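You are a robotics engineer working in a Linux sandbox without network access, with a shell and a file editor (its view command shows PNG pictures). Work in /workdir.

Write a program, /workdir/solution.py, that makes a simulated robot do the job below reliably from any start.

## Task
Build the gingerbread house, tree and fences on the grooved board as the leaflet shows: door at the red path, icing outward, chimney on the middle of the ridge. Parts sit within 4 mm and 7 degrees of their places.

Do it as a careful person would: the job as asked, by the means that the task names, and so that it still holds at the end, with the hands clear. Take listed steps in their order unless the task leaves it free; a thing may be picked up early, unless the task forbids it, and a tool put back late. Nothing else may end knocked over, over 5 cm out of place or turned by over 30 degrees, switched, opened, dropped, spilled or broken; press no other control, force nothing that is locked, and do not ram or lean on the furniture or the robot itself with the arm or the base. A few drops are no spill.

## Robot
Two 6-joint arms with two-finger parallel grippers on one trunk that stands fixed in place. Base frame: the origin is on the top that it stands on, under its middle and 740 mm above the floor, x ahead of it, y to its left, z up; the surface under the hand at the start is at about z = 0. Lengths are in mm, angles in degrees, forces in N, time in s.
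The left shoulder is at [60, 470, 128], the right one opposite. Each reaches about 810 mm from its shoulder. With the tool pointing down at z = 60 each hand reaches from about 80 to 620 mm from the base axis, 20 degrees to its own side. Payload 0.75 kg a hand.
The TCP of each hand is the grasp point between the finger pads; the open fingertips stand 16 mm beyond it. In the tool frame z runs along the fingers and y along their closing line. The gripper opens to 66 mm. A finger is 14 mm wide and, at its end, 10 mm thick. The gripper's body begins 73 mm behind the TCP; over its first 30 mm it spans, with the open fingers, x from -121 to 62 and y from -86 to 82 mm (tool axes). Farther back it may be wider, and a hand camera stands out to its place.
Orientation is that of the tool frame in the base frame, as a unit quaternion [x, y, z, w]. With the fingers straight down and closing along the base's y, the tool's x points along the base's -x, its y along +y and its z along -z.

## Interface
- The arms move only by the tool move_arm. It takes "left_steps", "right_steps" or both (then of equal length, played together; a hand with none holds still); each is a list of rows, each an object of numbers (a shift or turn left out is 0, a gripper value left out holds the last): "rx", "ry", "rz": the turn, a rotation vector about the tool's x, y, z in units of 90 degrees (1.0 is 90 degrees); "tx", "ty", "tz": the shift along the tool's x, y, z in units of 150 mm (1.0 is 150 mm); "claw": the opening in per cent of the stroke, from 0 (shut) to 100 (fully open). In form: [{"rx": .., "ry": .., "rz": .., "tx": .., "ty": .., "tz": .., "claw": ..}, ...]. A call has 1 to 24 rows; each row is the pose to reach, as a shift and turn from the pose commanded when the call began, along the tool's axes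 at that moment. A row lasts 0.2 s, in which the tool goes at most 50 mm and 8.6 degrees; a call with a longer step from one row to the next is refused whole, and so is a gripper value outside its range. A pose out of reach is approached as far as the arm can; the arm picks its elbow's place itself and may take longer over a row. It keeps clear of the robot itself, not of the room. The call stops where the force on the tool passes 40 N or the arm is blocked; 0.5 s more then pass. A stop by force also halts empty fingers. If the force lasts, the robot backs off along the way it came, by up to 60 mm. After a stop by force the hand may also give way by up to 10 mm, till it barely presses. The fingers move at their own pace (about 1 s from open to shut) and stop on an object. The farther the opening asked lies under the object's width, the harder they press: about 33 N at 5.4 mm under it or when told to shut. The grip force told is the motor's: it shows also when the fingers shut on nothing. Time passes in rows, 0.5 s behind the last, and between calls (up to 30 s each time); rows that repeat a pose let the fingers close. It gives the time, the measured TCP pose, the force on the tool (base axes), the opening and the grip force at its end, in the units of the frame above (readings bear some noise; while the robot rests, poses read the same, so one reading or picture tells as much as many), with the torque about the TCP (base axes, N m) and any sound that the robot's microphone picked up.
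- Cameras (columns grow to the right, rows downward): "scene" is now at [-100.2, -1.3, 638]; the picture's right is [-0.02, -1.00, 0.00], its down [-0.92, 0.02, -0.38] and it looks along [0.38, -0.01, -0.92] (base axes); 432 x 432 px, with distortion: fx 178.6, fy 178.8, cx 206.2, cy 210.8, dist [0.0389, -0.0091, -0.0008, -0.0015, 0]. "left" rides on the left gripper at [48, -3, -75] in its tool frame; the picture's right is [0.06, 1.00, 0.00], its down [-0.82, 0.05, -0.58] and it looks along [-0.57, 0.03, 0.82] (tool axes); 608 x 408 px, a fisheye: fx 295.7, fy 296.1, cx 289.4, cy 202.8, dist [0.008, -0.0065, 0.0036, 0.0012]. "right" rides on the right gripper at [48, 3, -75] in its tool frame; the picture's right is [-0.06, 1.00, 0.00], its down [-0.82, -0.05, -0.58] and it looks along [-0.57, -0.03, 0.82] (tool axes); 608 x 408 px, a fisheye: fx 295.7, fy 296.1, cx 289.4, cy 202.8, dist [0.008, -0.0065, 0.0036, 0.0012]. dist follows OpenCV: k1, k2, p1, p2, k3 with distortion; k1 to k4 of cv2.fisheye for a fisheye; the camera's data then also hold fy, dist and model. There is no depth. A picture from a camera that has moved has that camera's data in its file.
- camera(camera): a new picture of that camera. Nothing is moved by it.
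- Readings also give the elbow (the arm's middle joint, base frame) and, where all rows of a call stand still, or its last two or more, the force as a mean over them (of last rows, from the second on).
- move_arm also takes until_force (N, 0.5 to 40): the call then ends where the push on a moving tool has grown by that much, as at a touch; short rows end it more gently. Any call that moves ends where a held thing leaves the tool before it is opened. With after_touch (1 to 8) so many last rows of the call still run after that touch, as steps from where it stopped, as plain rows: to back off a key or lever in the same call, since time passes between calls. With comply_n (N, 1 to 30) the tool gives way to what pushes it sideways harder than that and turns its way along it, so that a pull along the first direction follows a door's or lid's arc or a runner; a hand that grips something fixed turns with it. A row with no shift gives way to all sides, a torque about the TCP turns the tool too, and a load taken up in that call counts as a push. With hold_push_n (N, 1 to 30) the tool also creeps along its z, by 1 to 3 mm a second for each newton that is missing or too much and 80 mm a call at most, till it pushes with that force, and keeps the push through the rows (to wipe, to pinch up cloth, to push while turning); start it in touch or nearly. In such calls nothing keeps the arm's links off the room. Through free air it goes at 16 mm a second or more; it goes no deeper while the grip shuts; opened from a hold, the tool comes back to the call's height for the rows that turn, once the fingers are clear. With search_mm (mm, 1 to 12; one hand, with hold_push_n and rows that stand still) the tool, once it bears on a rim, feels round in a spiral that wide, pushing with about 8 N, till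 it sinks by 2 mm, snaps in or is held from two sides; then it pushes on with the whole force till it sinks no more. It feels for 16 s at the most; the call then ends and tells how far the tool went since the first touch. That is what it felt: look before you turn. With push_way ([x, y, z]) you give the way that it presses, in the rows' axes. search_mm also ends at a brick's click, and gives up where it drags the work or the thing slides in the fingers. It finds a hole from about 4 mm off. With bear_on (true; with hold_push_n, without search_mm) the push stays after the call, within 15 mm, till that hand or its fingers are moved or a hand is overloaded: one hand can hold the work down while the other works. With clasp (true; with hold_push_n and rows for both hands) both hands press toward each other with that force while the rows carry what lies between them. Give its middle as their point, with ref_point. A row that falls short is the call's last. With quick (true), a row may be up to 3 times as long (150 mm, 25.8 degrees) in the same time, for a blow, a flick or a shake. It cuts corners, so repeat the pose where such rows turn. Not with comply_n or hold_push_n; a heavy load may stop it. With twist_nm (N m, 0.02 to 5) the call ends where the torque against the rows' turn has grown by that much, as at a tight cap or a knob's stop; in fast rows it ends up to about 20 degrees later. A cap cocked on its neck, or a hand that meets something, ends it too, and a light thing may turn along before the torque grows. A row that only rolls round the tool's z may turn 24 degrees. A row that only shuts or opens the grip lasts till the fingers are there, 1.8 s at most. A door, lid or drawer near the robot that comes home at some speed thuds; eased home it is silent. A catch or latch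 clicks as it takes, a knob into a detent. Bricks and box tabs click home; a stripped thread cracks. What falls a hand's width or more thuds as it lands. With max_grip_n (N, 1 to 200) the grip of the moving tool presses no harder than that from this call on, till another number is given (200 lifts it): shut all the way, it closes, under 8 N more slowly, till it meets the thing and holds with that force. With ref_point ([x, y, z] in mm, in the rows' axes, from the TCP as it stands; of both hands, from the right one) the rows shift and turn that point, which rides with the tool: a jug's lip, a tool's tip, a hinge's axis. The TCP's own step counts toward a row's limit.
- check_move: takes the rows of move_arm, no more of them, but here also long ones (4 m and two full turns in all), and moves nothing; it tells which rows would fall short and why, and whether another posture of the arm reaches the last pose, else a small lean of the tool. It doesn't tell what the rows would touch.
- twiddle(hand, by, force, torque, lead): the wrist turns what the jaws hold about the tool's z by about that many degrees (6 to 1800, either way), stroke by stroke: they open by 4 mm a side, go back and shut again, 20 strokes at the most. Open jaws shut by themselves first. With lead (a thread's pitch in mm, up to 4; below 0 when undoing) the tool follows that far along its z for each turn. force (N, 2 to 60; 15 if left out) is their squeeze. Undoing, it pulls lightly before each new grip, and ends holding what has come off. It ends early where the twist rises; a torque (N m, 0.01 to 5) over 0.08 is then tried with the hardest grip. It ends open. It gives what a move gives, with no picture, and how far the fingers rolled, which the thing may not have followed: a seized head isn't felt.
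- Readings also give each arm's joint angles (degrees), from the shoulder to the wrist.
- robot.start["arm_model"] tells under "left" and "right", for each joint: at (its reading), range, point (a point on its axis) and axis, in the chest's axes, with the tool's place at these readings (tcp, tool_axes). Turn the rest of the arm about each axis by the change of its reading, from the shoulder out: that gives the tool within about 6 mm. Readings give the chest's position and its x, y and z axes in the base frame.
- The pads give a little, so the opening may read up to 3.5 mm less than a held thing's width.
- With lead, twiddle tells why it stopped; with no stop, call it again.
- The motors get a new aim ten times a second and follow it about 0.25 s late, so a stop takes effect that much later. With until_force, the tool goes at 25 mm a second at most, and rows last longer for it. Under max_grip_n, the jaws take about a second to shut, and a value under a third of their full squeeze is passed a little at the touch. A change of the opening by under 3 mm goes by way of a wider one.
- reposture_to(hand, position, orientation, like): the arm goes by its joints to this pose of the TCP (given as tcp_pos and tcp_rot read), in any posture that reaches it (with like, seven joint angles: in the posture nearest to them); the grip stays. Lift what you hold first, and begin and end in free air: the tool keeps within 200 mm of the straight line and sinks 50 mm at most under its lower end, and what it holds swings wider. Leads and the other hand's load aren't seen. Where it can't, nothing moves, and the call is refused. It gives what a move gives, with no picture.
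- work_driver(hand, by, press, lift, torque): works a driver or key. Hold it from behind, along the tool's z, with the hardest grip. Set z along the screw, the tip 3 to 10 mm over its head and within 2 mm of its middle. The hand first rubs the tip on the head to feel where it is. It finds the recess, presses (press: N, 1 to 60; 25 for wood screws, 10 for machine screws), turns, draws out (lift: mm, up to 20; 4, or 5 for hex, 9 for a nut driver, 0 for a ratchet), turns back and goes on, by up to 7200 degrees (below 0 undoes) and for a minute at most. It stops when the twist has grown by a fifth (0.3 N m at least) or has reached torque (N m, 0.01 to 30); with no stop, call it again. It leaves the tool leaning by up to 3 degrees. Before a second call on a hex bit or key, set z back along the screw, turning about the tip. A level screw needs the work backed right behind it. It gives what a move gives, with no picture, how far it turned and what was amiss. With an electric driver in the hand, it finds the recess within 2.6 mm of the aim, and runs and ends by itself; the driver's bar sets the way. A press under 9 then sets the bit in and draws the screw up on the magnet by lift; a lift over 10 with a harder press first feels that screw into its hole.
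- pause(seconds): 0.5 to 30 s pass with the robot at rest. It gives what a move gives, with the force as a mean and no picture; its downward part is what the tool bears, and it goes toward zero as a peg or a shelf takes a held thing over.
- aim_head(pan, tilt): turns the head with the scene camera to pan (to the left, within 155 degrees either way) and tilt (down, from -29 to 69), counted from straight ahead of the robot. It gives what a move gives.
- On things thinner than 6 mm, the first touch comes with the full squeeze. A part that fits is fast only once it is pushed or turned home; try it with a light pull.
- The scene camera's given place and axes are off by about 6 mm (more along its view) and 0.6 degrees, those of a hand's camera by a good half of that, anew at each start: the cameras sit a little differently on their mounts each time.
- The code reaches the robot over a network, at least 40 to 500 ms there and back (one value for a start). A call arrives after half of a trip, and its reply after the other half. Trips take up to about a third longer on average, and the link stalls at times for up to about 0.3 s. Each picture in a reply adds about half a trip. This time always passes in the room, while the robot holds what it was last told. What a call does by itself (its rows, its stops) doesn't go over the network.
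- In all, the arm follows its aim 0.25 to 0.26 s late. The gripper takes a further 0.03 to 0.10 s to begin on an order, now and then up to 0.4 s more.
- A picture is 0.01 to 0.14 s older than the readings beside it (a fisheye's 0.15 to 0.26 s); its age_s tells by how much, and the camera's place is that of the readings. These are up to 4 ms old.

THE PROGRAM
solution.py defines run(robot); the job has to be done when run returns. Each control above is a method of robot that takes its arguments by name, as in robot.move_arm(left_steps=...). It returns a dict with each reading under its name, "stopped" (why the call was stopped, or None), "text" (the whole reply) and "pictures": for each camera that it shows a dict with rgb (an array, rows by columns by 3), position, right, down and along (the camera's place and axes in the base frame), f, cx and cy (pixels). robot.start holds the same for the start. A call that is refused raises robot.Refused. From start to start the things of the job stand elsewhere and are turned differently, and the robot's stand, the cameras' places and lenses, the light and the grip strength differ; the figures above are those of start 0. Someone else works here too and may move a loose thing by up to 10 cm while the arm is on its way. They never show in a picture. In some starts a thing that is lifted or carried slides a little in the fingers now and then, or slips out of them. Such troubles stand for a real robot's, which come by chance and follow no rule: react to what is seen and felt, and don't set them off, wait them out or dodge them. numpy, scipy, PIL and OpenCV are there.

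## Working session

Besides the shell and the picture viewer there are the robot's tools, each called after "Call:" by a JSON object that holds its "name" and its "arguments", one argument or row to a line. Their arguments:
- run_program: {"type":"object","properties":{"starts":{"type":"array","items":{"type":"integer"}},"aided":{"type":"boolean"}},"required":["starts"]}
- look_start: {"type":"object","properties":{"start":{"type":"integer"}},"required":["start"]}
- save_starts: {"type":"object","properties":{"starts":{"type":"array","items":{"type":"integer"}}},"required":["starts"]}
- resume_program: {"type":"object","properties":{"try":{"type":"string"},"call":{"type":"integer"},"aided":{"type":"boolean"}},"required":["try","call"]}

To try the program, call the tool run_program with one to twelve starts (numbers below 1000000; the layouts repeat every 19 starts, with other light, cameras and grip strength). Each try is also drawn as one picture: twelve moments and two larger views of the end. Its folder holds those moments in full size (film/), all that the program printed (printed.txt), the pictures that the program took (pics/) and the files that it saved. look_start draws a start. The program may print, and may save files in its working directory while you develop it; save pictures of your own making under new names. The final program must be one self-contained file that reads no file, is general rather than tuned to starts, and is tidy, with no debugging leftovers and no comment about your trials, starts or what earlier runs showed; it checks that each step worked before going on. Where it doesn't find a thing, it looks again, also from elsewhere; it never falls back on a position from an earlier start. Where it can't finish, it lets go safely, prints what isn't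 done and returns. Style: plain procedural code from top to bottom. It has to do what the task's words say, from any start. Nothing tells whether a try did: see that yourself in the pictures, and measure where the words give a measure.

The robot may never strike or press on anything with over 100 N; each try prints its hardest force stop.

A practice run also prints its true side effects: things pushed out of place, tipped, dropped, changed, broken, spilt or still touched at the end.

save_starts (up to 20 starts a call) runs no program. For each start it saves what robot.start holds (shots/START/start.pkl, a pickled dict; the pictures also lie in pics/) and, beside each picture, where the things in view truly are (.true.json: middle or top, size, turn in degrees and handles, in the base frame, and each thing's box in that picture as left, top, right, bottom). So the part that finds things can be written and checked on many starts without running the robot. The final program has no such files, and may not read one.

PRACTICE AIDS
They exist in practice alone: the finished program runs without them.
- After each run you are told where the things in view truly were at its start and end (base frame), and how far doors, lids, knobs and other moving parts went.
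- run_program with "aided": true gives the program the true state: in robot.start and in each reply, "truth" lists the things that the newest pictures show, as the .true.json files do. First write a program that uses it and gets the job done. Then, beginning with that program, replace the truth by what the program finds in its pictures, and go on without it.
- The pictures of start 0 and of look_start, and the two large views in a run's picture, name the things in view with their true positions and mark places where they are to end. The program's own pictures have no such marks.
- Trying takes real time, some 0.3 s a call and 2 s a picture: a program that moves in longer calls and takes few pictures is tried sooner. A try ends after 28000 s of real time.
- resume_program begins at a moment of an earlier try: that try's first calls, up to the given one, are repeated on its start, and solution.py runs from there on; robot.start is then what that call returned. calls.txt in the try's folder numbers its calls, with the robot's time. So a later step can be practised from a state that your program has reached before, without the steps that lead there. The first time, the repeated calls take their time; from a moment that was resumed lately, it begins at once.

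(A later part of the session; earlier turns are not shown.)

```bash
cd /workdir; cat src/a_math.py src/b_models.py
```

```text
"""Builds the gingerbread house, the tree and the fences on the grooved board.

Every thing is a small prism model whose pose is fitted to the edges in the hand cameras' pictures. The board
also serves to calibrate the soft arms. One hand carries a part while the other watches it go in.
Lengths are in mm, angles in degrees; poses are 4 x 4 matrices.
"""
import contextlib
import functools
import itertools

import cv2
import numpy as np
from scipy.ndimage import map_coordinates
from scipy.optimize import least_squares
from scipy.sparse.csgraph import dijkstra
from scipy.spatial.transform import Rotation


class Trouble(Exception):
    """A step did not work."""


class Unseen(Trouble):
    """A thing was not seen where it was sought."""


# ---------------------------------------------------------------- poses and cameras


def pose(p=(0, 0, 0), R=np.eye(3)):
    T = np.eye(4)
    T[:3, :3], T[:3, 3] = R, p
    return T


def twist(v):
    """The pose of a shift v[:3] and a rotation vector v[3:]."""
    return pose(v[:3], cv2.Rodrigues(np.radians(np.array(v[3:], float)))[0])


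def untwist(T):
    return np.r_[T[:3, 3], Rotation.from_matrix(T[:3, :3]).as_rotvec(degrees=True)]


def shift(x=0.0, y=0.0, z=0.0):
    return pose((x, y, z))


def turn(x=0.0, y=0.0, z=0.0):
    return twist((0, 0, 0, x, y, z))


def inv(T):
    return pose(-T[:3, :3].T @ T[:3, 3], T[:3, :3].T)


def apply(T, points):
    return np.asarray(points, float) @ T[:3, :3].T + T[:3, 3]


def unit(v):
    return v / (np.linalg.norm(v, axis=-1, keepdims=True) + 1e-12)


def length(v):
    return np.linalg.norm(v, axis=-1)


def cross(a, b):
    return a[..., [1, 2, 0]] * b[..., [2, 0, 1]] - a[..., [2, 0, 1]] * b[..., [1, 2, 0]]


def gap(A, B):
    """Distance and angle between two poses."""
    v = untwist(inv(A) @ B)
    return np.linalg.norm(v[:3]), np.linalg.norm(v[3:])


def heading(T):
    return np.degrees(np.arctan2(T[1, 0], T[0, 0]))


def frame(p, columns):
    u, _, v = np.linalg.svd(np.array(columns, float).T)
    return pose(p, u @ v)


def camera_pose(pic):
    return frame(pic["position"], (pic["right"], pic["down"], pic["along"]))


def project(pic, X):
    """Pixels of points given in the camera's frame."""
    k = pic["dist"]
    if pic["model"] == "fisheye":
        r = np.hypot(X[..., 0], X[..., 1]) + 1e-9
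        t = np.minimum(np.arctan2(r, X[..., 2]), 1.5)
        s = t * (1 + t ** 2 * (k[0] + t ** 2 * (k[1] + t ** 2 * (k[2] + t ** 2 * k[3])))) / r
        x, y = X[..., 0] * s, X[..., 1] * s
    else:
        x0, y0 = (np.clip(X[..., i] / np.maximum(X[..., 2], 1), -1.6, 1.6) for i in (0, 1))
        r2 = x0 ** 2 + y0 ** 2
        s = 1 + r2 * (k[0] + r2 * (k[1] + r2 * k[4]))
        x = x0 * s + 2 * k[2] * x0 * y0 + k[3] * (r2 + 2 * x0 ** 2)
        y = y0 * s + 2 * k[3] * x0 * y0 + k[2] * (r2 + 2 * y0 ** 2)
    return np.stack([pic["f"] * x + pic["cx"], pic["fy"] * y + pic["cy"]], -1)


def pixel_rays(pic, uv):
    """Unit rays through pixels, in the camera's frame."""
    x, y, k = (uv[..., 0] - pic["cx"]) / pic["f"], (uv[..., 1] - pic["cy"]) / pic["fy"], pic["dist"]
    terms = k if pic["model"] == "fisheye" else (k[0], k[1], k[4], 0)
    t = d = np.hypot(x, y) + 1e-9
    for _ in range(4):
        t = d / (1 + t ** 2 * (terms[0] + t ** 2 * (terms[1] + t ** 2 * (terms[2] + t ** 2 * terms[3]))))
    t = t if pic["model"] == "fisheye" else np.arctan(t)
    return np.stack([np.sin(t) * x / d, np.sin(t) * y / d, np.cos(t)], -1)
# ---------------------------------------------------------------- models
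# A plate's frame has its origin in the middle of the lower edge, z up and the icing toward -y.

KINDS = ("ginger", "green", "wood", "cloth", "print", "icing", "red", "white", "groove", "chamfer", "plain", "iced")
THICK = 7.0
UPRIGHT = turn(x=90)
GROOVES = ((-40, -20, 72.7), (-40, 70, 72.7), (-100, -76, 25.7), (20, -76, 25.7), (92, 35, 12.7))
GROOVE_HALF, CHAMFER = 3.85, 2.0
SLOPE = 51.3
HALF_OUTLINES = {
    "gable": [(70.5, 0), (72, 1.5), (72, 68.7), (69, 70.7), (60.4, 63.5), (46.1, 81.3), (46.1, 41.7), (37.9, 41.7),
              (37.9, 83.5), (35.9, 85.3), (35.9, 94.1), (0, 138.9)],
    "wall": [(38.9, 0), (40.9, 2), (40.9, 28), (49.1, 28), (49.1, 2), (51.1, 0), (62.5, 0), (62.5, 55.8)],
    "roof": [(62, 0), (62, 92.8)],
    "fence": [(23.5, 0), (25, 1.5), (25, 14), (34, 14), (34, 42), (27, 48.8), (20, 42), (20, 35.8), (16, 35.8),
              (16, 42), (9, 48.8), (2, 42), (2, 35.8)],
    "lower": [(10.5, 0), (12, 1.5), (12, 22), (32, 22), (17, 46), (26, 46), (12, 70.2), (6.1, 70.2), (4.1, 68.2),
              (4.1, 45)],
    "upper": [(4.1, 30.7), (4.1, 2), (6.1, 0), (12, 0), (12, 8), (32, 8), (17, 32), (26, 32), (12, 56.2), (18, 56.2),
              (0, 86)],
    "chimney": [(0, 22), (17.4, 0), (18, 0), (18, 48.7)],
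}
DOOR = [(-13.5, 15.3), (13.5, 15.3)] + [(13.5 * np.cos(a), 43.5 + 13.5 * np.sin(a)) for a in np.linspace(0, np.pi, 9)]
PRINTED = [(-150, 20), (150, 20), (175, 130), (195, 265), (100, 265), (100, 290), (-200, 290), (-200, 150)]
KNOB_AT, KNOB_RADIUS, KNOB_HEIGHT = 46.5, 9.0, 18.0


def mirrored(half):
    return list(half) + [(-x, z) for x, z in half[::-1] if x]


def rectangle(x0, x1, y0, y1):
    return [(x0, y0), (x1, y0), (x1, y1), (x0, y1)]


def circle(radius, y=0.0):
    return [(radius * np.cos(a), y + radius * np.sin(a)) for a in np.arange(12) * np.pi / 6]


def prism(outline, z0, z1, colour, at=np.eye(4), hole=None, tracked=True):
    """An anticlockwise outline in the x-y plane of the frame `at`, drawn out from z0 to z1."""
    loops = [np.array(outline, float)] + ([np.array(hole, float)[::-1]] if hole else [])
    a, b = np.vstack(loops), np.vstack([np.roll(loop, -1, 0) for loop in loops])
    return dict(loops=loops, a=a, b=b, low=np.r_[a.min(0), z0], high=np.r_[a.max(0), z1], at=at, colour=colour,
                tracked=tracked)


def edge_samples(a, b, face, side, kind, spacing):
    """Rows of point, direction, the normals of the two faces that meet there, and the kind of edge."""
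    a, b = np.array(a, float), np.array(b, float)
    span, way = length(b - a) - 2, unit(b - a)
    count = max(1, int(span / spacing)) * (span > 1.5)
    return [np.r_[a + way * (1 + (i + 0.5) * span / count), way, face, side, KINDS.index(kind)] for i in range(count)]


def prism_edges(pr, spacing):
    rows, z0, z1 = [], pr["low"][2], pr["high"][2]
    for loop in pr["loops"]:
        ways = unit(np.roll(loop, -1, 0) - loop)
        normals = np.c_[ways[:, 1], -ways[:, 0], np.zeros(len(loop))]
        for i, (a, b) in enumerate(zip(loop, np.roll(loop, -1, 0))):
            rows += edge_samples((*a, z1), (*b, z1), (0, 0, 1), normals[i], pr["colour"], spacing)
            rows += edge_samples((*a, z0), (*b, z0), (0, 0, -1), normals[i], pr["colour"], spacing)
            if np.cross(normals[i - 1], normals[i])[2] > 0:
                rows += edge_samples((*a, z0), (*a, z1), normals[i - 1], normals[i], pr["colour"], spacing)
    rows = np.array(rows)
    rows[:, :3] = apply(pr["at"], rows[:, :3])
    for i in (3, 6, 9):
        rows[:, i:i + 3] = rows[:, i:i + 3] @ pr["at"][:3, :3].T
    return rows


def inside_outline(pr, xy):
    a, b, x, y = pr["a"], pr["b"], xy[:, :1], xy[:, 1:2]
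    spans = (a[:, 1] > y) != (b[:, 1] > y)
    cut = a[:, 0] + (y - a[:, 1]) * (b[:, 0] - a[:, 0]) / (b[:, 1] - a[:, 1] + 1e-12)
    return (spans & (x < cut)).sum(1) % 2 == 1


def surface_points(pr, spacing):
    rim = np.vstack([np.linspace(a, b, int(length(b - a) / spacing) + 1, endpoint=False)
                     for a, b in zip(pr["a"], pr["b"])])
    x, y, z = (np.linspace(a, b, int((b - a) / spacing / 2) + 2) for a, b in zip(pr["low"], pr["high"]))
    face = np.array(list(itertools.product(x, y)))
    layers = [(rim, level) for level in z] + [(face[inside_outline(pr, face)], level) for level in z[[0, -1]]]
    return apply(pr["at"], np.vstack([np.c_[xy, np.full(len(xy), level)] for xy, level in layers]))


def model(prisms, spacing=2.5, marks=(), paint=(), trim=()):
    """A thing's prisms, the samples of its edges that are sought in pictures, and points on its surface.

    Paint only gives a colour, and trim only hides what lies behind it.
    """
    edges = [prism_edges(pr, spacing) for pr in prisms if pr["tracked"]] + ([np.array(marks)] if marks else [])
    points = np.vstack([surface_points(pr, 1.6 * spacing) for pr in prisms])
    return dict(prisms=[*prisms, *trim], paint=list(paint), edges=np.vstack(edges), points=points,
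                box=np.array([points.min(0), points.max(0)]))


def plate(name, colour="ginger", hole=None, extra=(), trim=()):
    slab = prism(mirrored(HALF_OUTLINES[name]), -THICK / 2, THICK / 2, colour, UPRIGHT, hole)
    return model([slab, *extra], trim=trim)


def board_model():
    marks, up = [], np.array([0, 0, 1.0])

    def ring(corners, z, kind):
        for a, b in zip(corners, corners[1:] + corners[:1]):
            out = unit(np.array([b[1] - a[1], a[0] - b[0], 0.0]))
            sloped = unit(up - out)
            face, side = {"red": (up, out), "chamfer": (up, sloped), "groove": (sloped, -out)}[kind]
            marks.extend(edge_samples((*a, z), (*b, z), face, side, kind, 4))

    path = rectangle(-55, -25, -99, -27)
    ring(path, 0.2, "red")
    for x, y, half in GROOVES:
        ring(rectangle(x - half, x + half, y - GROOVE_HALF, y + GROOVE_HALF), -CHAMFER, "groove")
        w, h = half + CHAMFER, GROOVE_HALF + CHAMFER
        ring(rectangle(x - w, x + w, y - h, y + h), 0, "chamfer")
    return model([prism(rectangle(-140, 140, -100, 100), -20, 0, "white")], 4, marks, [prism(path, 0, 0.2, "red")])


def make_models():
    knob = prism(circle(KNOB_RADIUS, KNOB_AT), THICK / 2, THICK / 2 + KNOB_HEIGHT, "red", UPRIGHT, tracked=False)
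    stack = prism(mirrored(HALF_OUTLINES["chimney"]), -10.8, 10.8, "ginger", UPRIGHT)
    lattice = prism(rectangle(-57, 57, 5, 87), THICK / 2, THICK / 2 + 2.3, "iced", UPRIGHT)
    cap = prism(rectangle(-19, 19, -11.8, 11.8), 49.2, 52.6, "icing")
    return {
        "board": board_model(),
        "wall rack": model([prism(rectangle(-85, 85, -105, 105), -18, 0, "wood")], 4),
        "roof rack": model([prism(rectangle(-100, 100, -105, 105), -18, 0, "wood")], 4),
        "door gable": plate("gable", hole=DOOR), "window gable": plate("gable", hole=circle(11.5, 50)),
        "wall": plate("wall"), "roof": plate("roof", extra=[knob], trim=[lattice]), "fence": plate("fence"),
        "lower tree": plate("lower", "green"), "upper tree": plate("upper", "green"),
        "chimney": model([stack, cap], 2),
        "leaflet": model([prism([(-97, 0), (97, 0), (37, 265)], -210, 210, "plain", turn(z=90) @ UPRIGHT)], 7,
                         paint=[prism(PRINTED, 0, 1, "print", shift(y=-97) @ turn(x=63.2))]),
        "heap": model([prism(circle(100), 0, 60, "cloth"), prism(circle(60), 60, 135, "cloth")], 9),
    }


MODELS = make_models()


def cast(pr, T, eye, rays):
    """How far each ray from `eye` goes to a prism of a thing at T (inf where it misses)."""
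    back = inv(T @ pr["at"])
    o, d = apply(back, eye), rays @ back[:3, :3].T + 1e-9
    t0, t1 = (pr["low"] - o) / d, (pr["high"] - o) / d
    near, far = np.minimum(t0, t1), np.maximum(t0, t1)
    result = np.full(len(rays), np.inf)
    m = np.flatnonzero(np.maximum(near.max(1), 0) < far.min(1))
    if len(m):
        d, enter, leave = d[m], near[m, 2], far[m, 2]
        on_cap = inside_outline(pr, o[:2] + d[:, :2] * enter[:, None]) & (enter > 0)
        e, w = pr["b"] - pr["a"], pr["a"] - o[:2]
        det = d[:, :1] * e[:, 1] - d[:, 1:2] * e[:, 0] + 1e-12
        t = (w[:, 0] * e[:, 1] - w[:, 1] * e[:, 0]) / det
        s = (w[:, 0] * d[:, 1:2] - w[:, 1] * d[:, :1]) / det
        t[(s < 0) | (s > 1) | (t < np.maximum(enter, 0)[:, None]) | (t > leave[:, None])] = np.inf
        result[m] = np.where(on_cap, enter, t.min(1))
    return result


def first_hits(things, eye, rays, painted=False):
    """Depth and colour index of what each ray meets first, among (model, pose) pairs."""
    depth, colour = np.full(len(rays), np.inf), np.full(len(rays), -1)
    for shape, T in things:
        for pr in shape["prisms"] + shape["paint"] * painted:
            t = cast(pr, T, eye, rays)
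            colour[t < depth] = KINDS.index(pr["colour"])
            depth = np.minimum(depth, t)
    return depth, colour


# A finger's half width and thickness along the tool's z, and the boxes of the hand's body, in the tool's frame.
FINGER_Z = np.array([-73, -62, -50, -40, -30, -20, -10, 0, 8, 16.0])
FINGER_WIDE = np.array([20, 27, 28, 24, 20.3, 16.5, 13.8, 11, 8.8, 6.5])
FINGER_THICK = np.array([27, 27, 27, 26, 23.5, 20, 16, 12, 10, 8.0])
BODY = np.array([((-22, -86, -103), (22, 86, -73)), ((-36, -38, -215), (34, 38, -78)),
                 ((-121, -23, -147), (-36, 23, -87)), ((34, -12, -90), (62, 12, -61))], float)


def corners(box):
    return np.array(list(itertools.product(*np.transpose(box))))


def finger_boxes(opening):
    """Both fingers as stacks of eight-cornered slices, in the tool's frame."""
    return [np.array([(sx * FINGER_WIDE[k], side * (opening / 2 + out * FINGER_THICK[k]), FINGER_Z[k])
                      for k in (i, i + 1) for sx in (-1, 1) for out in (0, 1)])
            for side in (-1, 1) for i in range(len(FINGER_Z) - 1)]


def box_distance(box, P):
    return length(np.maximum(np.maximum(box[0] - P, P - box[1]), 0))


def hand_distance(P, opening):
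    """How far points, given in the tool's frame, lie from the fingers and the body of the hand."""
    x, y, z = abs(P[:, 0]), abs(P[:, 1]) - opening / 2, P[:, 2]
    outside = np.c_[0.95 * (x - np.interp(z, FINGER_Z, FINGER_WIDE)),
                    np.maximum(-y, 0.95 * (y - np.interp(z, FINGER_Z, FINGER_THICK))),
                    np.maximum(z - FINGER_Z[-1], FINGER_Z[0] - z)]
    return np.min([length(np.maximum(outside, 0))] + [box_distance(box, P) for box in BODY], 0)
```

```bash
cd /workdir; cat src/c_vision.py src/d_arms.py
```

```text
# ---------------------------------------------------------------- fitting models to pictures

FAR = 1e4
DARK = np.log(32)  # an edge whose inner side is darker need not show


def ramp(x, low, high):
    return np.clip((x - low) / (high - low), 0, 1)


def colour_ratios(rgb):
    logs = np.log(cv2.GaussianBlur(rgb, (0, 0), 0.6) + 6)
    return logs[..., 0] - logs[..., 1], logs[..., 1] - logs[..., 2]


def colour_cast(pic):
    """The tint of a camera, taken from the bright and nearly grey pixels."""
    rgb = pic["rgb"].astype(np.float32)
    a, b = colour_ratios(rgb)
    grey = (rgb.mean(2) > np.percentile(rgb.mean(2), 75)) & (abs(a) < 0.25) & (abs(b) < 0.25)
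    return np.median(a[grey]), np.median(b[grey])


def lens_range(pic):
    """How far each pixel sees: nowhere in the dark corners of a fisheye's picture."""
    v, u = np.ogrid[:len(pic["rgb"]), :len(pic["rgb"][0])]
    dark = (np.hypot(u - pic["cx"], v - pic["cy"]) > 1.1 * pic["f"]) & (pic["model"] == "fisheye")
    return np.where(dark, 0, FAR).astype(np.float32)


def make_view(pic, tint):
    """A picture with, for each colour of the models, a map of how well each pixel fits it."""
    rgb = pic["rgb"].astype(np.float32)
    a, b = colour_ratios(rgb)
    a, b = a - tint[0], b - tint[1]
    value = rgb.mean(2)
    warm, off = 0.64 * a + 0.77 * b, 0.77 * a - 0.64 * b
    brown = ramp(-abs(off + 0.03), -0.28, -0.18) * ramp(value, 14, 22)
    grey = ramp(-np.hypot(a, b), -0.26, -0.16)
    maps = dict(ginger=brown * ramp(warm, 0.55, 0.67), wood=brown * ramp(warm, 0.17, 0.3) * ramp(-warm, -0.67, -0.55),
                green=ramp(-a, 0.25, 0.42) * ramp(b + 0.45 * a, 0.07, 0.16) * ramp(value, 14, 22),
                red=ramp(off, 0.28, 0.45) * ramp(a, 0.4, 0.55), grey=grey, light=np.log(value + 6))
    return dict(pic=pic, rgb=rgb, maps=maps, range=lens_range(pic))


def hide_boxes(view, boxes, to_camera, margin):
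    """Cuts the pixels' range short where parts of an arm stand in the way."""
    cover = np.full_like(view["range"], FAR)
    clouds = [apply(to_camera, ((box[:, None] + box[None]) / 2).reshape(-1, 3)) for box in boxes]
    for X in sorted(clouds, key=lambda X: -length(X).min()):
        if X[:, 2].max() > 0:
            outline = cv2.convexHull(project(view["pic"], X[X[:, 2] > 0]).round().astype(np.int32))
            cv2.fillConvexPoly(cover, outline, max(length(X).min() - 6, 0))
    brush = cv2.getStructuringElement(cv2.MORPH_ELLIPSE, (2 * margin + 1,) * 2)
    view["range"] = np.minimum(view["range"], cv2.erode(cover, brush))


def in_sight(view, uv, distance, border=6):
    rows, columns = view["range"].shape
    u, v = uv[..., 0].round().astype(int), uv[..., 1].round().astype(int)
    within = (u >= border) & (u < columns - border) & (v >= border) & (v < rows - border)
    return within & (view["range"][v.clip(0, rows - 1), u.clip(0, columns - 1)] > distance)


def lookup(image, uv):
    return cv2.remap(image, uv[..., 0].astype(np.float32), uv[..., 1].astype(np.float32), cv2.INTER_LINEAR,
                     borderMode=cv2.BORDER_REPLICATE)


def visible_edges(view, camera, shape, T, things):
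    """The edge samples of one thing that should show in a view, with their pixels and outward normals."""
    pic, edges, to_camera = view["pic"], shape["edges"], inv(camera) @ T
    sight = unit(inv(to_camera)[:3, 3] - edges[:, :3])
    face, side, kind = (sight * edges[:, 6:9]).sum(1), (sight * edges[:, 9:12]).sum(1), edges[:, 12].astype(int)
    flat = kind >= KINDS.index("red")
    top_rim = (kind == KINDS.index("white")) & (edges[:, 8] > 0.9) & ((side < 0) | (side > 0.2))
    marks = flat & (kind != KINDS.index("white"))
    chosen = np.where(flat, (face > 0.15) & (top_rim | marks), face * side < 0)
    edges, kind, flat = edges[chosen], kind[chosen], flat[chosen]
    X = apply(to_camera, edges[:, :3])
    uv = project(pic, X)
    way = project(pic, apply(to_camera, edges[:, :3] + edges[:, 3:6])) - uv
    normal = unit(way[:, ::-1] * (1, -1))
    outward = edges[:, 9:12] + edges[:, 6:9] * ~flat[:, None]
    outward[flat, 2] = 0
    normal *= np.sign(((project(pic, apply(to_camera, edges[:, :3] + 0.2 * outward)) - uv) * normal).sum(1))[:, None]
    ok = (X[:, 2] > 10) & in_sight(view, uv, length(X)) & (length(way) * length(X) > 90)
    edges, kind, flat, X, uv, normal = (v[ok] for v in (edges, kind, flat, X, uv, normal))
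    probes = np.vstack([pixel_rays(pic, uv + normal * s) for s in (-2.5, -0.7, 1, 3.5)]) @ camera[:3, :3].T
    depth, colour = (v.reshape(4, -1) for v in first_hits(things, camera[:3, 3], probes))
    distance = length(X)
    bare = (colour[:2] == KINDS.index("white")).all(0) & np.isin(colour[2:], (-1, KINDS.index("white"))).all(0)
    beyond = np.where(colour[2:] == KINDS.index("iced"), KINDS.index("ginger"), colour[2:])
    alone = (colour[:2] == kind).all(0) & (beyond != kind).all(0) & (depth[1:] > distance - 6).all(0)
    ok = np.where(flat, bare | ((kind == KINDS.index("white")) & (colour[:2] == kind).all(0)
                                & (depth[2:] > distance).all(0)), alone)
    return dict(P=edges[ok, :3], kind=kind[ok], uv=uv[ok], normal=normal[ok], distance=distance[ok])


def find_edges(view, seen, reach):
    """Searches along each sample's normal; gives the offsets in pixels, NaN where no such edge is near."""
    steps = np.arange(-reach - 3, reach + 3.1, 0.5)
    uv = seen["uv"][:, None] + seen["normal"][:, None] * steps[:, None]
    maps, kind = view["maps"], seen["kind"]
    score = np.zeros((len(uv), len(steps) - 12))
    for k in np.unique(kind):
        m, name = kind == k, KINDS[k]
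        if name in maps:
            fit = lookup(maps[name], uv[m])
            score[m] = (fit[:, 1:-11] + fit[:, 4:-8] - fit[:, 8:-4] - fit[:, 11:-1]) / 2
        else:
            light, grey = lookup(maps["light"], uv[m]), lookup(maps["grey"], uv[m])
            drop = light[:, 4:-8] - light[:, 8:-4]
            if name in ("white", "icing"):
                score[m] = np.minimum(drop, 0.5) * 5 * grey[:, 1:-11] * ramp(light[:, 2:-10], 4.3, 4.6)
            elif name == "groove" or reach < 2:
                score[m] = drop * 3 * grey[:, 1:-11] * grey[:, 11:-1]
    clear = in_sight(view, uv, seen["distance"][:, None], 2)
    score *= clear[:, 1:-11] & clear[:, 11:-1]
    best = (score * (1 - 0.4 * (steps[6:-6] / reach) ** 2)).argmax(1)
    found = score[np.arange(len(uv)), best] > 0.45
    fine = np.arange(-2.5, 2.6, 0.25)
    uv = seen["uv"][:, None] + seen["normal"][:, None] * (steps[best + 6][:, None] + fine)[..., None]
    colours = np.stack([map_coordinates(view["rgb"][..., c], [uv[..., 1], uv[..., 0]], order=1) for c in range(3)], -1)
    contrast = colours[:, 0] - colours[:, -1]
    profile = (colours * unit(contrast)[:, None]).sum(2)
    slope = profile[:, :-4] - profile[:, 4:]
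    weight = np.maximum(slope - 0.6 * slope.max(1, keepdims=True), 0)
    offset = steps[best + 6] + (weight * fine[2:-2]).sum(1) / (weight.sum(1) + 1e-9)
    found &= (np.linalg.norm(contrast, axis=1) > 10) & (abs(offset) < reach + 0.3)
    return np.where(found, offset, np.nan)


def node(T, parent=None, shape=None, sigma=None):
    """A pose relative to its parent; sigma tells how far it may be off along and about its own axes."""
    return dict(T=T, parent=parent, shape=shape, sigma=sigma)


def placed_at(nodes, name):
    n = nodes[name]
    return n["T"] if n["parent"] is None else placed_at(nodes, n["parent"]) @ n["T"]


def lineage(nodes, name):
    return [] if name is None else [name] + lineage(nodes, nodes[name]["parent"])


def solids(nodes):
    return [(n["shape"], placed_at(nodes, name)) for name, n in nodes.items() if n["shape"]]


def link_slopes(nodes, free, points, ways, name, other):
    """How far points of one node move along `ways`, against another node, when the free poses change."""
    J = np.zeros((len(points), 6 * len(free)))
    for sign, start in ((1, name), (-1, other)):
        for link in set(lineage(nodes, start)) & set(free):
            T, i = placed_at(nodes, link), 6 * free.index(link)
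            J[:, i:i + 6] += sign * np.c_[ways @ T[:3, :3], np.radians(cross(points - T[:3, 3], ways) @ T[:3, :3])]
    return J


def edge_slopes(nodes, free, view, camera, name, seen):
    """Pixels of edge samples, and how far they move along their normals when the free poses change."""
    C, points = placed_at(nodes, camera), apply(placed_at(nodes, name), seen["P"])
    X = apply(inv(C), points)
    uv = project(view["pic"], X)
    ways = np.stack([((project(view["pic"], X + 0.05 * e) - uv) * seen["normal"]).sum(1) for e in np.eye(3)], 1)
    return uv, link_slopes(nodes, free, points, ways @ C[:3, :3].T / 0.05, name, camera)


def loose_links(nodes, names):
    """The nodes that may move under the named ones, and the weights of their present poses."""
    free = sorted({link for name in names for link in lineage(nodes, name) if nodes[link]["sigma"] is not None})
    return free, np.concatenate([1 / np.array(nodes[name]["sigma"], float) ** 2 for name in free])


def fit(given, views, tracked, reaches):
    """A copy of the nodes, moved till the tracked things' edges lie on those in the views ({camera node: view}).

    Each tracked node is also told how many of its samples should show and how many do.
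    """
    nodes = {name: dict(n) for name, n in given.items()}
    free, stiffness = loose_links(nodes, [*tracked, *views])
    for reach in reaches:
        things, matches = solids(nodes), []
        for name in tracked:
            nodes[name].update(shown=0, matched=0)
            for camera, view in views.items():
                seen = visible_edges(view, placed_at(nodes, camera), nodes[name]["shape"], placed_at(nodes, name), things)
                if len(seen["P"]):
                    offset = find_edges(view, seen, reach)
                    lit = lookup(view["maps"]["light"], (seen["uv"] - 1.5 * seen["normal"])[None])[0] > DARK
                    faint = (seen["kind"] == KINDS.index("icing")) | ~lit
                    nodes[name]["shown"] += ((seen["kind"] != KINDS.index("chamfer")) & ~(faint & np.isnan(offset))).sum()
                    seen["target"] = seen["uv"] + seen["normal"] * offset[:, None]
                    seen = {key: value[np.isfinite(offset)] for key, value in seen.items()}
                    matches.append((view, camera, name, seen))
        for scale in np.geomspace(reach, max(0.5, reach / 5), 4):
            data = np.zeros((len(stiffness),) * 2)
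            pull = -stiffness * np.concatenate([untwist(inv(given[name]["T"]) @ nodes[name]["T"]) for name in free])
            for view, camera, name, seen in matches:
                uv, J = edge_slopes(nodes, free, view, camera, name, seen)
                seen["miss"] = ((seen["target"] - uv) * seen["normal"]).sum(1)
                weight = 1 / (1 + (seen["miss"] / scale) ** 2) ** 2 / max(1, scale) ** 2
                data += (J * weight[:, None]).T @ J
                pull += J.T @ (weight * seen["miss"])
            for name, step in zip(free, np.linalg.solve(data + np.diag(stiffness), pull).reshape(-1, 6)):
                nodes[name]["T"] = nodes[name]["T"] @ twist(step)
    for _, _, name, seen in matches:
        nodes[name]["matched"] += ((abs(seen["miss"]) < 1) & (seen["kind"] != KINDS.index("chamfer"))).sum()
    for i, name in enumerate(free):
        nodes[name]["information"] = data[6 * i:6 * i + 6, 6 * i:6 * i + 6]
    return nodes


def foreseen_error(nodes, view, camera, tracked, other):
    """By how many mm the first tracked thing's place against another node would be in doubt after such a view."""
    free, stiffness = loose_links(nodes, [*tracked, camera])
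    data, things, count = np.diag(stiffness), solids(nodes), []
    for name in tracked:
        seen = visible_edges(view, placed_at(nodes, camera), nodes[name]["shape"], placed_at(nodes, name), things)
        J = edge_slopes(nodes, free, view, camera, name, seen)[1]
        data += J.T @ J
        count.append(len(J))
    points = np.repeat(apply(placed_at(nodes, tracked[0]), corners(nodes[tracked[0]]["shape"]["box"])), 3, 0)
    J = link_slopes(nodes, free, points, np.tile(np.eye(3), (8, 1)), tracked[0], other)
    return np.sqrt(np.trace(J @ np.linalg.solve(data, J.T)) / 8) + 15 / (count[0] + 1)


# ---------------------------------------------------------------- searching for things by their colours

TABLE = np.array([(40, -600, -1), (720, 600, 300)], float)


def table_points(eye, rays, z=0.0):
    return eye + rays * ((z - eye[2]) / np.minimum(rays[:, 2], -1e-3))[:, None]


def printed_map(view, taken):
    """Where dark specks lie close together, away from what is known."""
    light, brush = view["maps"]["light"], np.ones((15, 15))
    ink = (cv2.morphologyEx(light, cv2.MORPH_CLOSE, brush) - light > 0.25) & (cv2.dilate(taken, np.ones((9, 9))) == 0)
    return cv2.morphologyEx(cv2.morphologyEx(ink * 1.0, cv2.MORPH_CLOSE, brush), cv2.MORPH_OPEN, brush)


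def colour_evidence(view, camera, things, kind, height):
    """For each pixel: its ray, how well it fits each colour, and the depth and fit of what is known to be there."""
    eye, size, fits = camera[:3, 3], view["range"].shape, {k: image.ravel() for k, image in view["maps"].items()}
    uv = np.stack(np.meshgrid(*map(np.arange, size[::-1])), -1).reshape(-1, 2)
    rays = pixel_rays(view["pic"], uv) @ camera[:3, :3].T
    depth, colour = first_hits(things, eye, rays, True)
    usable = (box_distance(TABLE, table_points(eye, rays, 2 * height)) == 0) | (colour >= 0)
    usable &= (view["range"].ravel() == FAR) & (fits["light"] > 3)
    grey, bright = fits["grey"], ramp(fits["light"] - np.percentile(fits["light"][usable & (colour < 0)], 40), 0.15, 0.3)
    fits.update(cloth=(1 - grey) * (1 - np.max([fits[k] for k in ("ginger", "green", "wood", "red")], 0)),
                ginger=np.maximum(fits["ginger"], 0.6 * fits["wood"]), wood=np.maximum(fits["wood"], 0.7 * fits["ginger"]),
                white=grey * bright, icing=grey * bright, iced=fits["ginger"],
                plain=grey * (1 - bright) + 0.2 * (1 - grey))
    if kind == "print":
        printed = printed_map(view, ((view["range"] < FAR) | (colour >= 0).reshape(size)).astype(np.uint8)).ravel()
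        fits.update({"print": printed, "plain": 0.8 * (1 - printed)})
    fits = np.array([fits.get(k, fits["plain"]) for k in KINDS]) * usable
    return dict(uv=uv, rays=rays, eye=eye, fits=fits, depth=depth, known=fits[colour, np.arange(len(uv))])


def blobs(view, evidence, kind, height):
    """Middles, at that height, and areas of the patches of a colour that no known thing explains; largest first."""
    mask = evidence["fits"][KINDS.index(kind)] - evidence["known"] > 0.45
    mask = cv2.morphologyEx(mask.reshape(view["range"].shape).astype(np.uint8), cv2.MORPH_OPEN, np.ones((2, 2)))
    count, labels = cv2.connectedComponents(cv2.dilate(mask, np.ones((5, 5))))
    labels, places = (labels * mask).ravel(), table_points(evidence["eye"], evidence["rays"], height)
    area = (length(places - evidence["eye"]) / view["pic"]["f"]) ** 2
    if view["pic"]["model"] != "fisheye":
        area *= np.cos(np.arctan(length(evidence["uv"] - (view["pic"]["cx"], view["pic"]["cy"])) / view["pic"]["f"])) ** 3
    sizes = np.bincount(labels, area, count)
    return [(np.average(places[labels == i], 0, area[labels == i]), sizes[i]) for i in np.argsort(-sizes) if i]


def hunt(view, camera, pieces, stances, kind, known):
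    """Likely poses of a group of (model, pose) pieces on the table, best first, by drawing it over the picture.

    Tried are all turns of each stance, about each unexplained patch of the group's colour `kind`.
    """
    points = np.vstack([apply(T @ pr["at"], corners((pr["low"], pr["high"]))) for shape, T in pieces
                        for pr in shape["prisms"] + shape["paint"] if pr["colour"] == kind])
    middle = (points.min(0) + points.max(0)) / 2
    radius = max(length(apply(T, shape["points"]) - middle).max() for shape, T in pieces)
    least = 0.03 * np.prod(np.sort(np.ptp(points, axis=0))[1:])
    height, eye, found = apply(stances[0], middle)[2], camera[:3, 3], []
    evidence = colour_evidence(view, camera, known, kind, height)
    for place, area in blobs(view, evidence, kind, height)[:4]:
        near = np.flatnonzero(length(cross(evidence["rays"], place - eye)) < 1.25 * radius + 15)
        near = near[(evidence["uv"][near] % max(1, int((len(near) / 1800) ** 0.5)) == 0).all(1)]

        def pose_of(stance, guess):
            return shift(*guess[:2]) @ turn(z=guess[2]) @ shift(*-apply(stance, middle)[:2]) @ stance

        def gain(stance, guess):
            T = pose_of(stance, guess)
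            depth, colour = first_hits([(shape, T @ at) for shape, at in pieces], eye, evidence["rays"][near], True)
            front = depth < evidence["depth"][near]
            weights = np.where(np.isin(colour, (KINDS.index("red"), KINDS.index("green"))), 3, 1) * front
            return (weights * (evidence["fits"][colour, near] - evidence["known"][near])).mean()

        for stance in stances if area > least else ():
            guesses = [np.r_[place[:2], angle] for angle in range(0, 360, 15)]
            for guess in sorted(guesses, key=lambda g: -gain(stance, g))[:3]:
                best, step = gain(stance, guess), np.array([radius / 5, radius / 5, 8])
                while step[2] > 0.9:
                    tries = guess + np.vstack([np.diag(step), -np.diag(step)])
                    gains = [gain(stance, g) for g in tries]
                    if max(gains) > best:
                        best, guess = max(gains), tries[np.argmax(gains)]
                    else:
                        step /= 2
                found.append((best, pose_of(stance, guess)))
    return sorted(found, key=lambda pair: -pair[0])
# ---------------------------------------------------------------- arms: kinematics and calibration

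HANDS = ("left", "right")
JOINTS = [0, 1, 3, 4, 5, 6]
UPPER_ARM, FOREARM, HAND_LENGTH = np.array([59.55, 0, 300]), 300.0, 199.8
JOINT_RANGE = np.array([(-45, -45, 17, -125, 12, -171), (120, 67, 155, 125, 121, 171)], float)
DOWN = turn(y=180)
# How far the readings may be off: joint zeros, joints' give per N m of weight, the camera's mount.
ERROR_SIGMA = np.array([1.5] * 6 + [0.02, 0.1, 0.2, 1.0, 1.0, 0.02] + [2.5] * 3 + [0.4] * 3)
ARMS = {}


def chain(arm, q):
    """The tool's pose at joint angles q, and a point on each joint's axis and its direction."""
    R, p, points, axes = np.eye(3), arm["shoulder"], [], []
    links = ((0, 0, 0), UPPER_ARM, (0, 0, FOREARM * 2 / 3), (0, 0, FOREARM / 3), (0, 0, 100), (0, 0, HAND_LENGTH - 100))
    for axis, angle, link in zip(arm["axes"], np.radians(q), links):
        points.append(p)
        axes.append(R @ axis)
        R = R @ cv2.Rodrigues(axis * angle)[0]
        p = p + R @ link
    return pose(p, R), np.array(points), np.array(axes)


def solve(arm, T):
    """The joint angles for a tool pose, or for many; a pose out of reach gives an elbow out of range."""
    T, upper, offset = np.asarray(T), np.linalg.norm(UPPER_ARM), np.arctan2(UPPER_ARM[0], UPPER_ARM[2])
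    x, y, z = (T[..., :3, 3] - HAND_LENGTH * T[..., :3, 2] - arm["shoulder"]).T
    cosine = (x * x + y * y + z * z - upper ** 2 - FOREARM ** 2) / (2 * upper * FOREARM)
    fold = np.where(cosine < 1, np.arccos(cosine.clip(-1, 1)), -1)
    swing = np.arctan2(y, x)
    lean = np.arctan2(np.hypot(x, y), z) - np.arctan2(FOREARM * np.sin(fold), upper + FOREARM * np.cos(fold))
    M = Rotation.from_euler("ZY", np.stack([swing, lean + fold], -1)).inv().as_matrix() @ T[..., :3, :3]
    wrist = (np.arctan2(M[..., 1, 2], M[..., 0, 2]), np.arccos(M[..., 2, 2].clip(-1, 1)),
             np.arctan2(M[..., 2, 1], -M[..., 2, 0]))
    return np.degrees(np.stack([swing, lean - offset, fold + offset, *wrist], -1)) * arm["axes"].sum(1)


def jacobian(T, points, axes):
    return np.r_[np.radians(cross(axes, T[:3, 3] - points)).T, axes.T]


def weight_torques(arm, q):
    T, points, axes = chain(arm, q)
    middles = np.vstack([(points[1:5] + points[2:6]) / 2, apply(T, (-10, 0, -100))])
    weights = np.outer((0.8, 0.8, 0.4, 0.3, 0.7), (0, 0, -0.00981))
    return np.array([axes[i] @ cross(middles[max(i - 1, 0):] - points[i], weights[max(i - 1, 0):]).sum(0)
                     for i in range(6)])


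def bend(arm, q):
    """By how much the joints truly stand off their readings."""
    return arm["errors"][:6] + arm["errors"][6:12] * weight_torques(arm, q)


def true_tool(arm, q=None):
    q = arm["q"] if q is None else q
    return chain(arm, q + bend(arm, q))[0]


def joints_for(arm, T):
    """The readings at which the tool truly is at T."""
    q = solve(arm, T)
    return q - bend(arm, q - bend(arm, q))


def camera_mount(arm):
    return arm["mount"] @ twist(arm["errors"][12:])


def read_joints(arm, reply):
    """The joint readings, refined by the finer reading of the tool's position."""
    q = np.array(reply[arm["hand"] + "_joint angles"], float)[JOINTS]
    T, points, axes = chain(arm, q)
    J = jacobian(T, points, axes)[:3]
    return q + J.T @ np.linalg.solve(J @ J.T + 9 * np.eye(3), reply[arm["hand"] + "_tcp_pos"] - T[:3, 3])


def leeway(q):
    """By how many degrees joint angles lie within their ranges; the stretched elbow counts less."""
    return np.minimum((q - JOINT_RANGE[0]) * (1, 1, 0.4, 1, 0.5, 1), JOINT_RANGE[1] - q).min(-1)


def make_arm(robot, hand):
    start, side = robot.start, 1 if hand == "left" else -1
    given, chest = start["arm_model"][hand], frame(start["chest position"], start["chest axes"])
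    roll, pitch = (0, 0, -side), (0, 1, 0)
    return dict(robot=robot, hand=hand, side=side, other=HANDS[hand == "left"], errors=np.zeros(18), sightings=[],
                shut=False, shoulder=apply(chest, given["point"][1]),
                axes=np.array([roll, pitch, pitch, roll, pitch, roll], float),
                mount=inv(chest @ frame(given["tcp"], given["tool_axes"])) @ camera_pose(start["pictures"][hand]),
                tint=colour_cast(start["pictures"][hand]), lens=start["pictures"][hand])


def adjust(arms, board):
    """Fits the arms' errors and the board's place to all sightings; gives the board's pose and the misfit."""
    def misses(x):
        T, rows = board @ twist((x[0], x[1], 0, 0, 0, x[2])), [x[:3] / 50]
        for arm, errors in zip(arms, x[3:].reshape(-1, 18)):
            arm["errors"] = errors
            rows.append(errors / ERROR_SIGMA)
            rows += [weight @ untwist(inv(true_tool(arm, q) @ camera_mount(arm) @ seen) @ T)
                     for q, seen, weight in arm["sightings"]]
        return np.concatenate(rows)

    x = least_squares(misses, np.concatenate([np.zeros(3)] + [arm["errors"] for arm in arms]), ftol=1e-3).x
    return board @ twist((x[0], x[1], 0, 0, 0, x[2])), np.sqrt(np.mean(misses(x) ** 2))
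```

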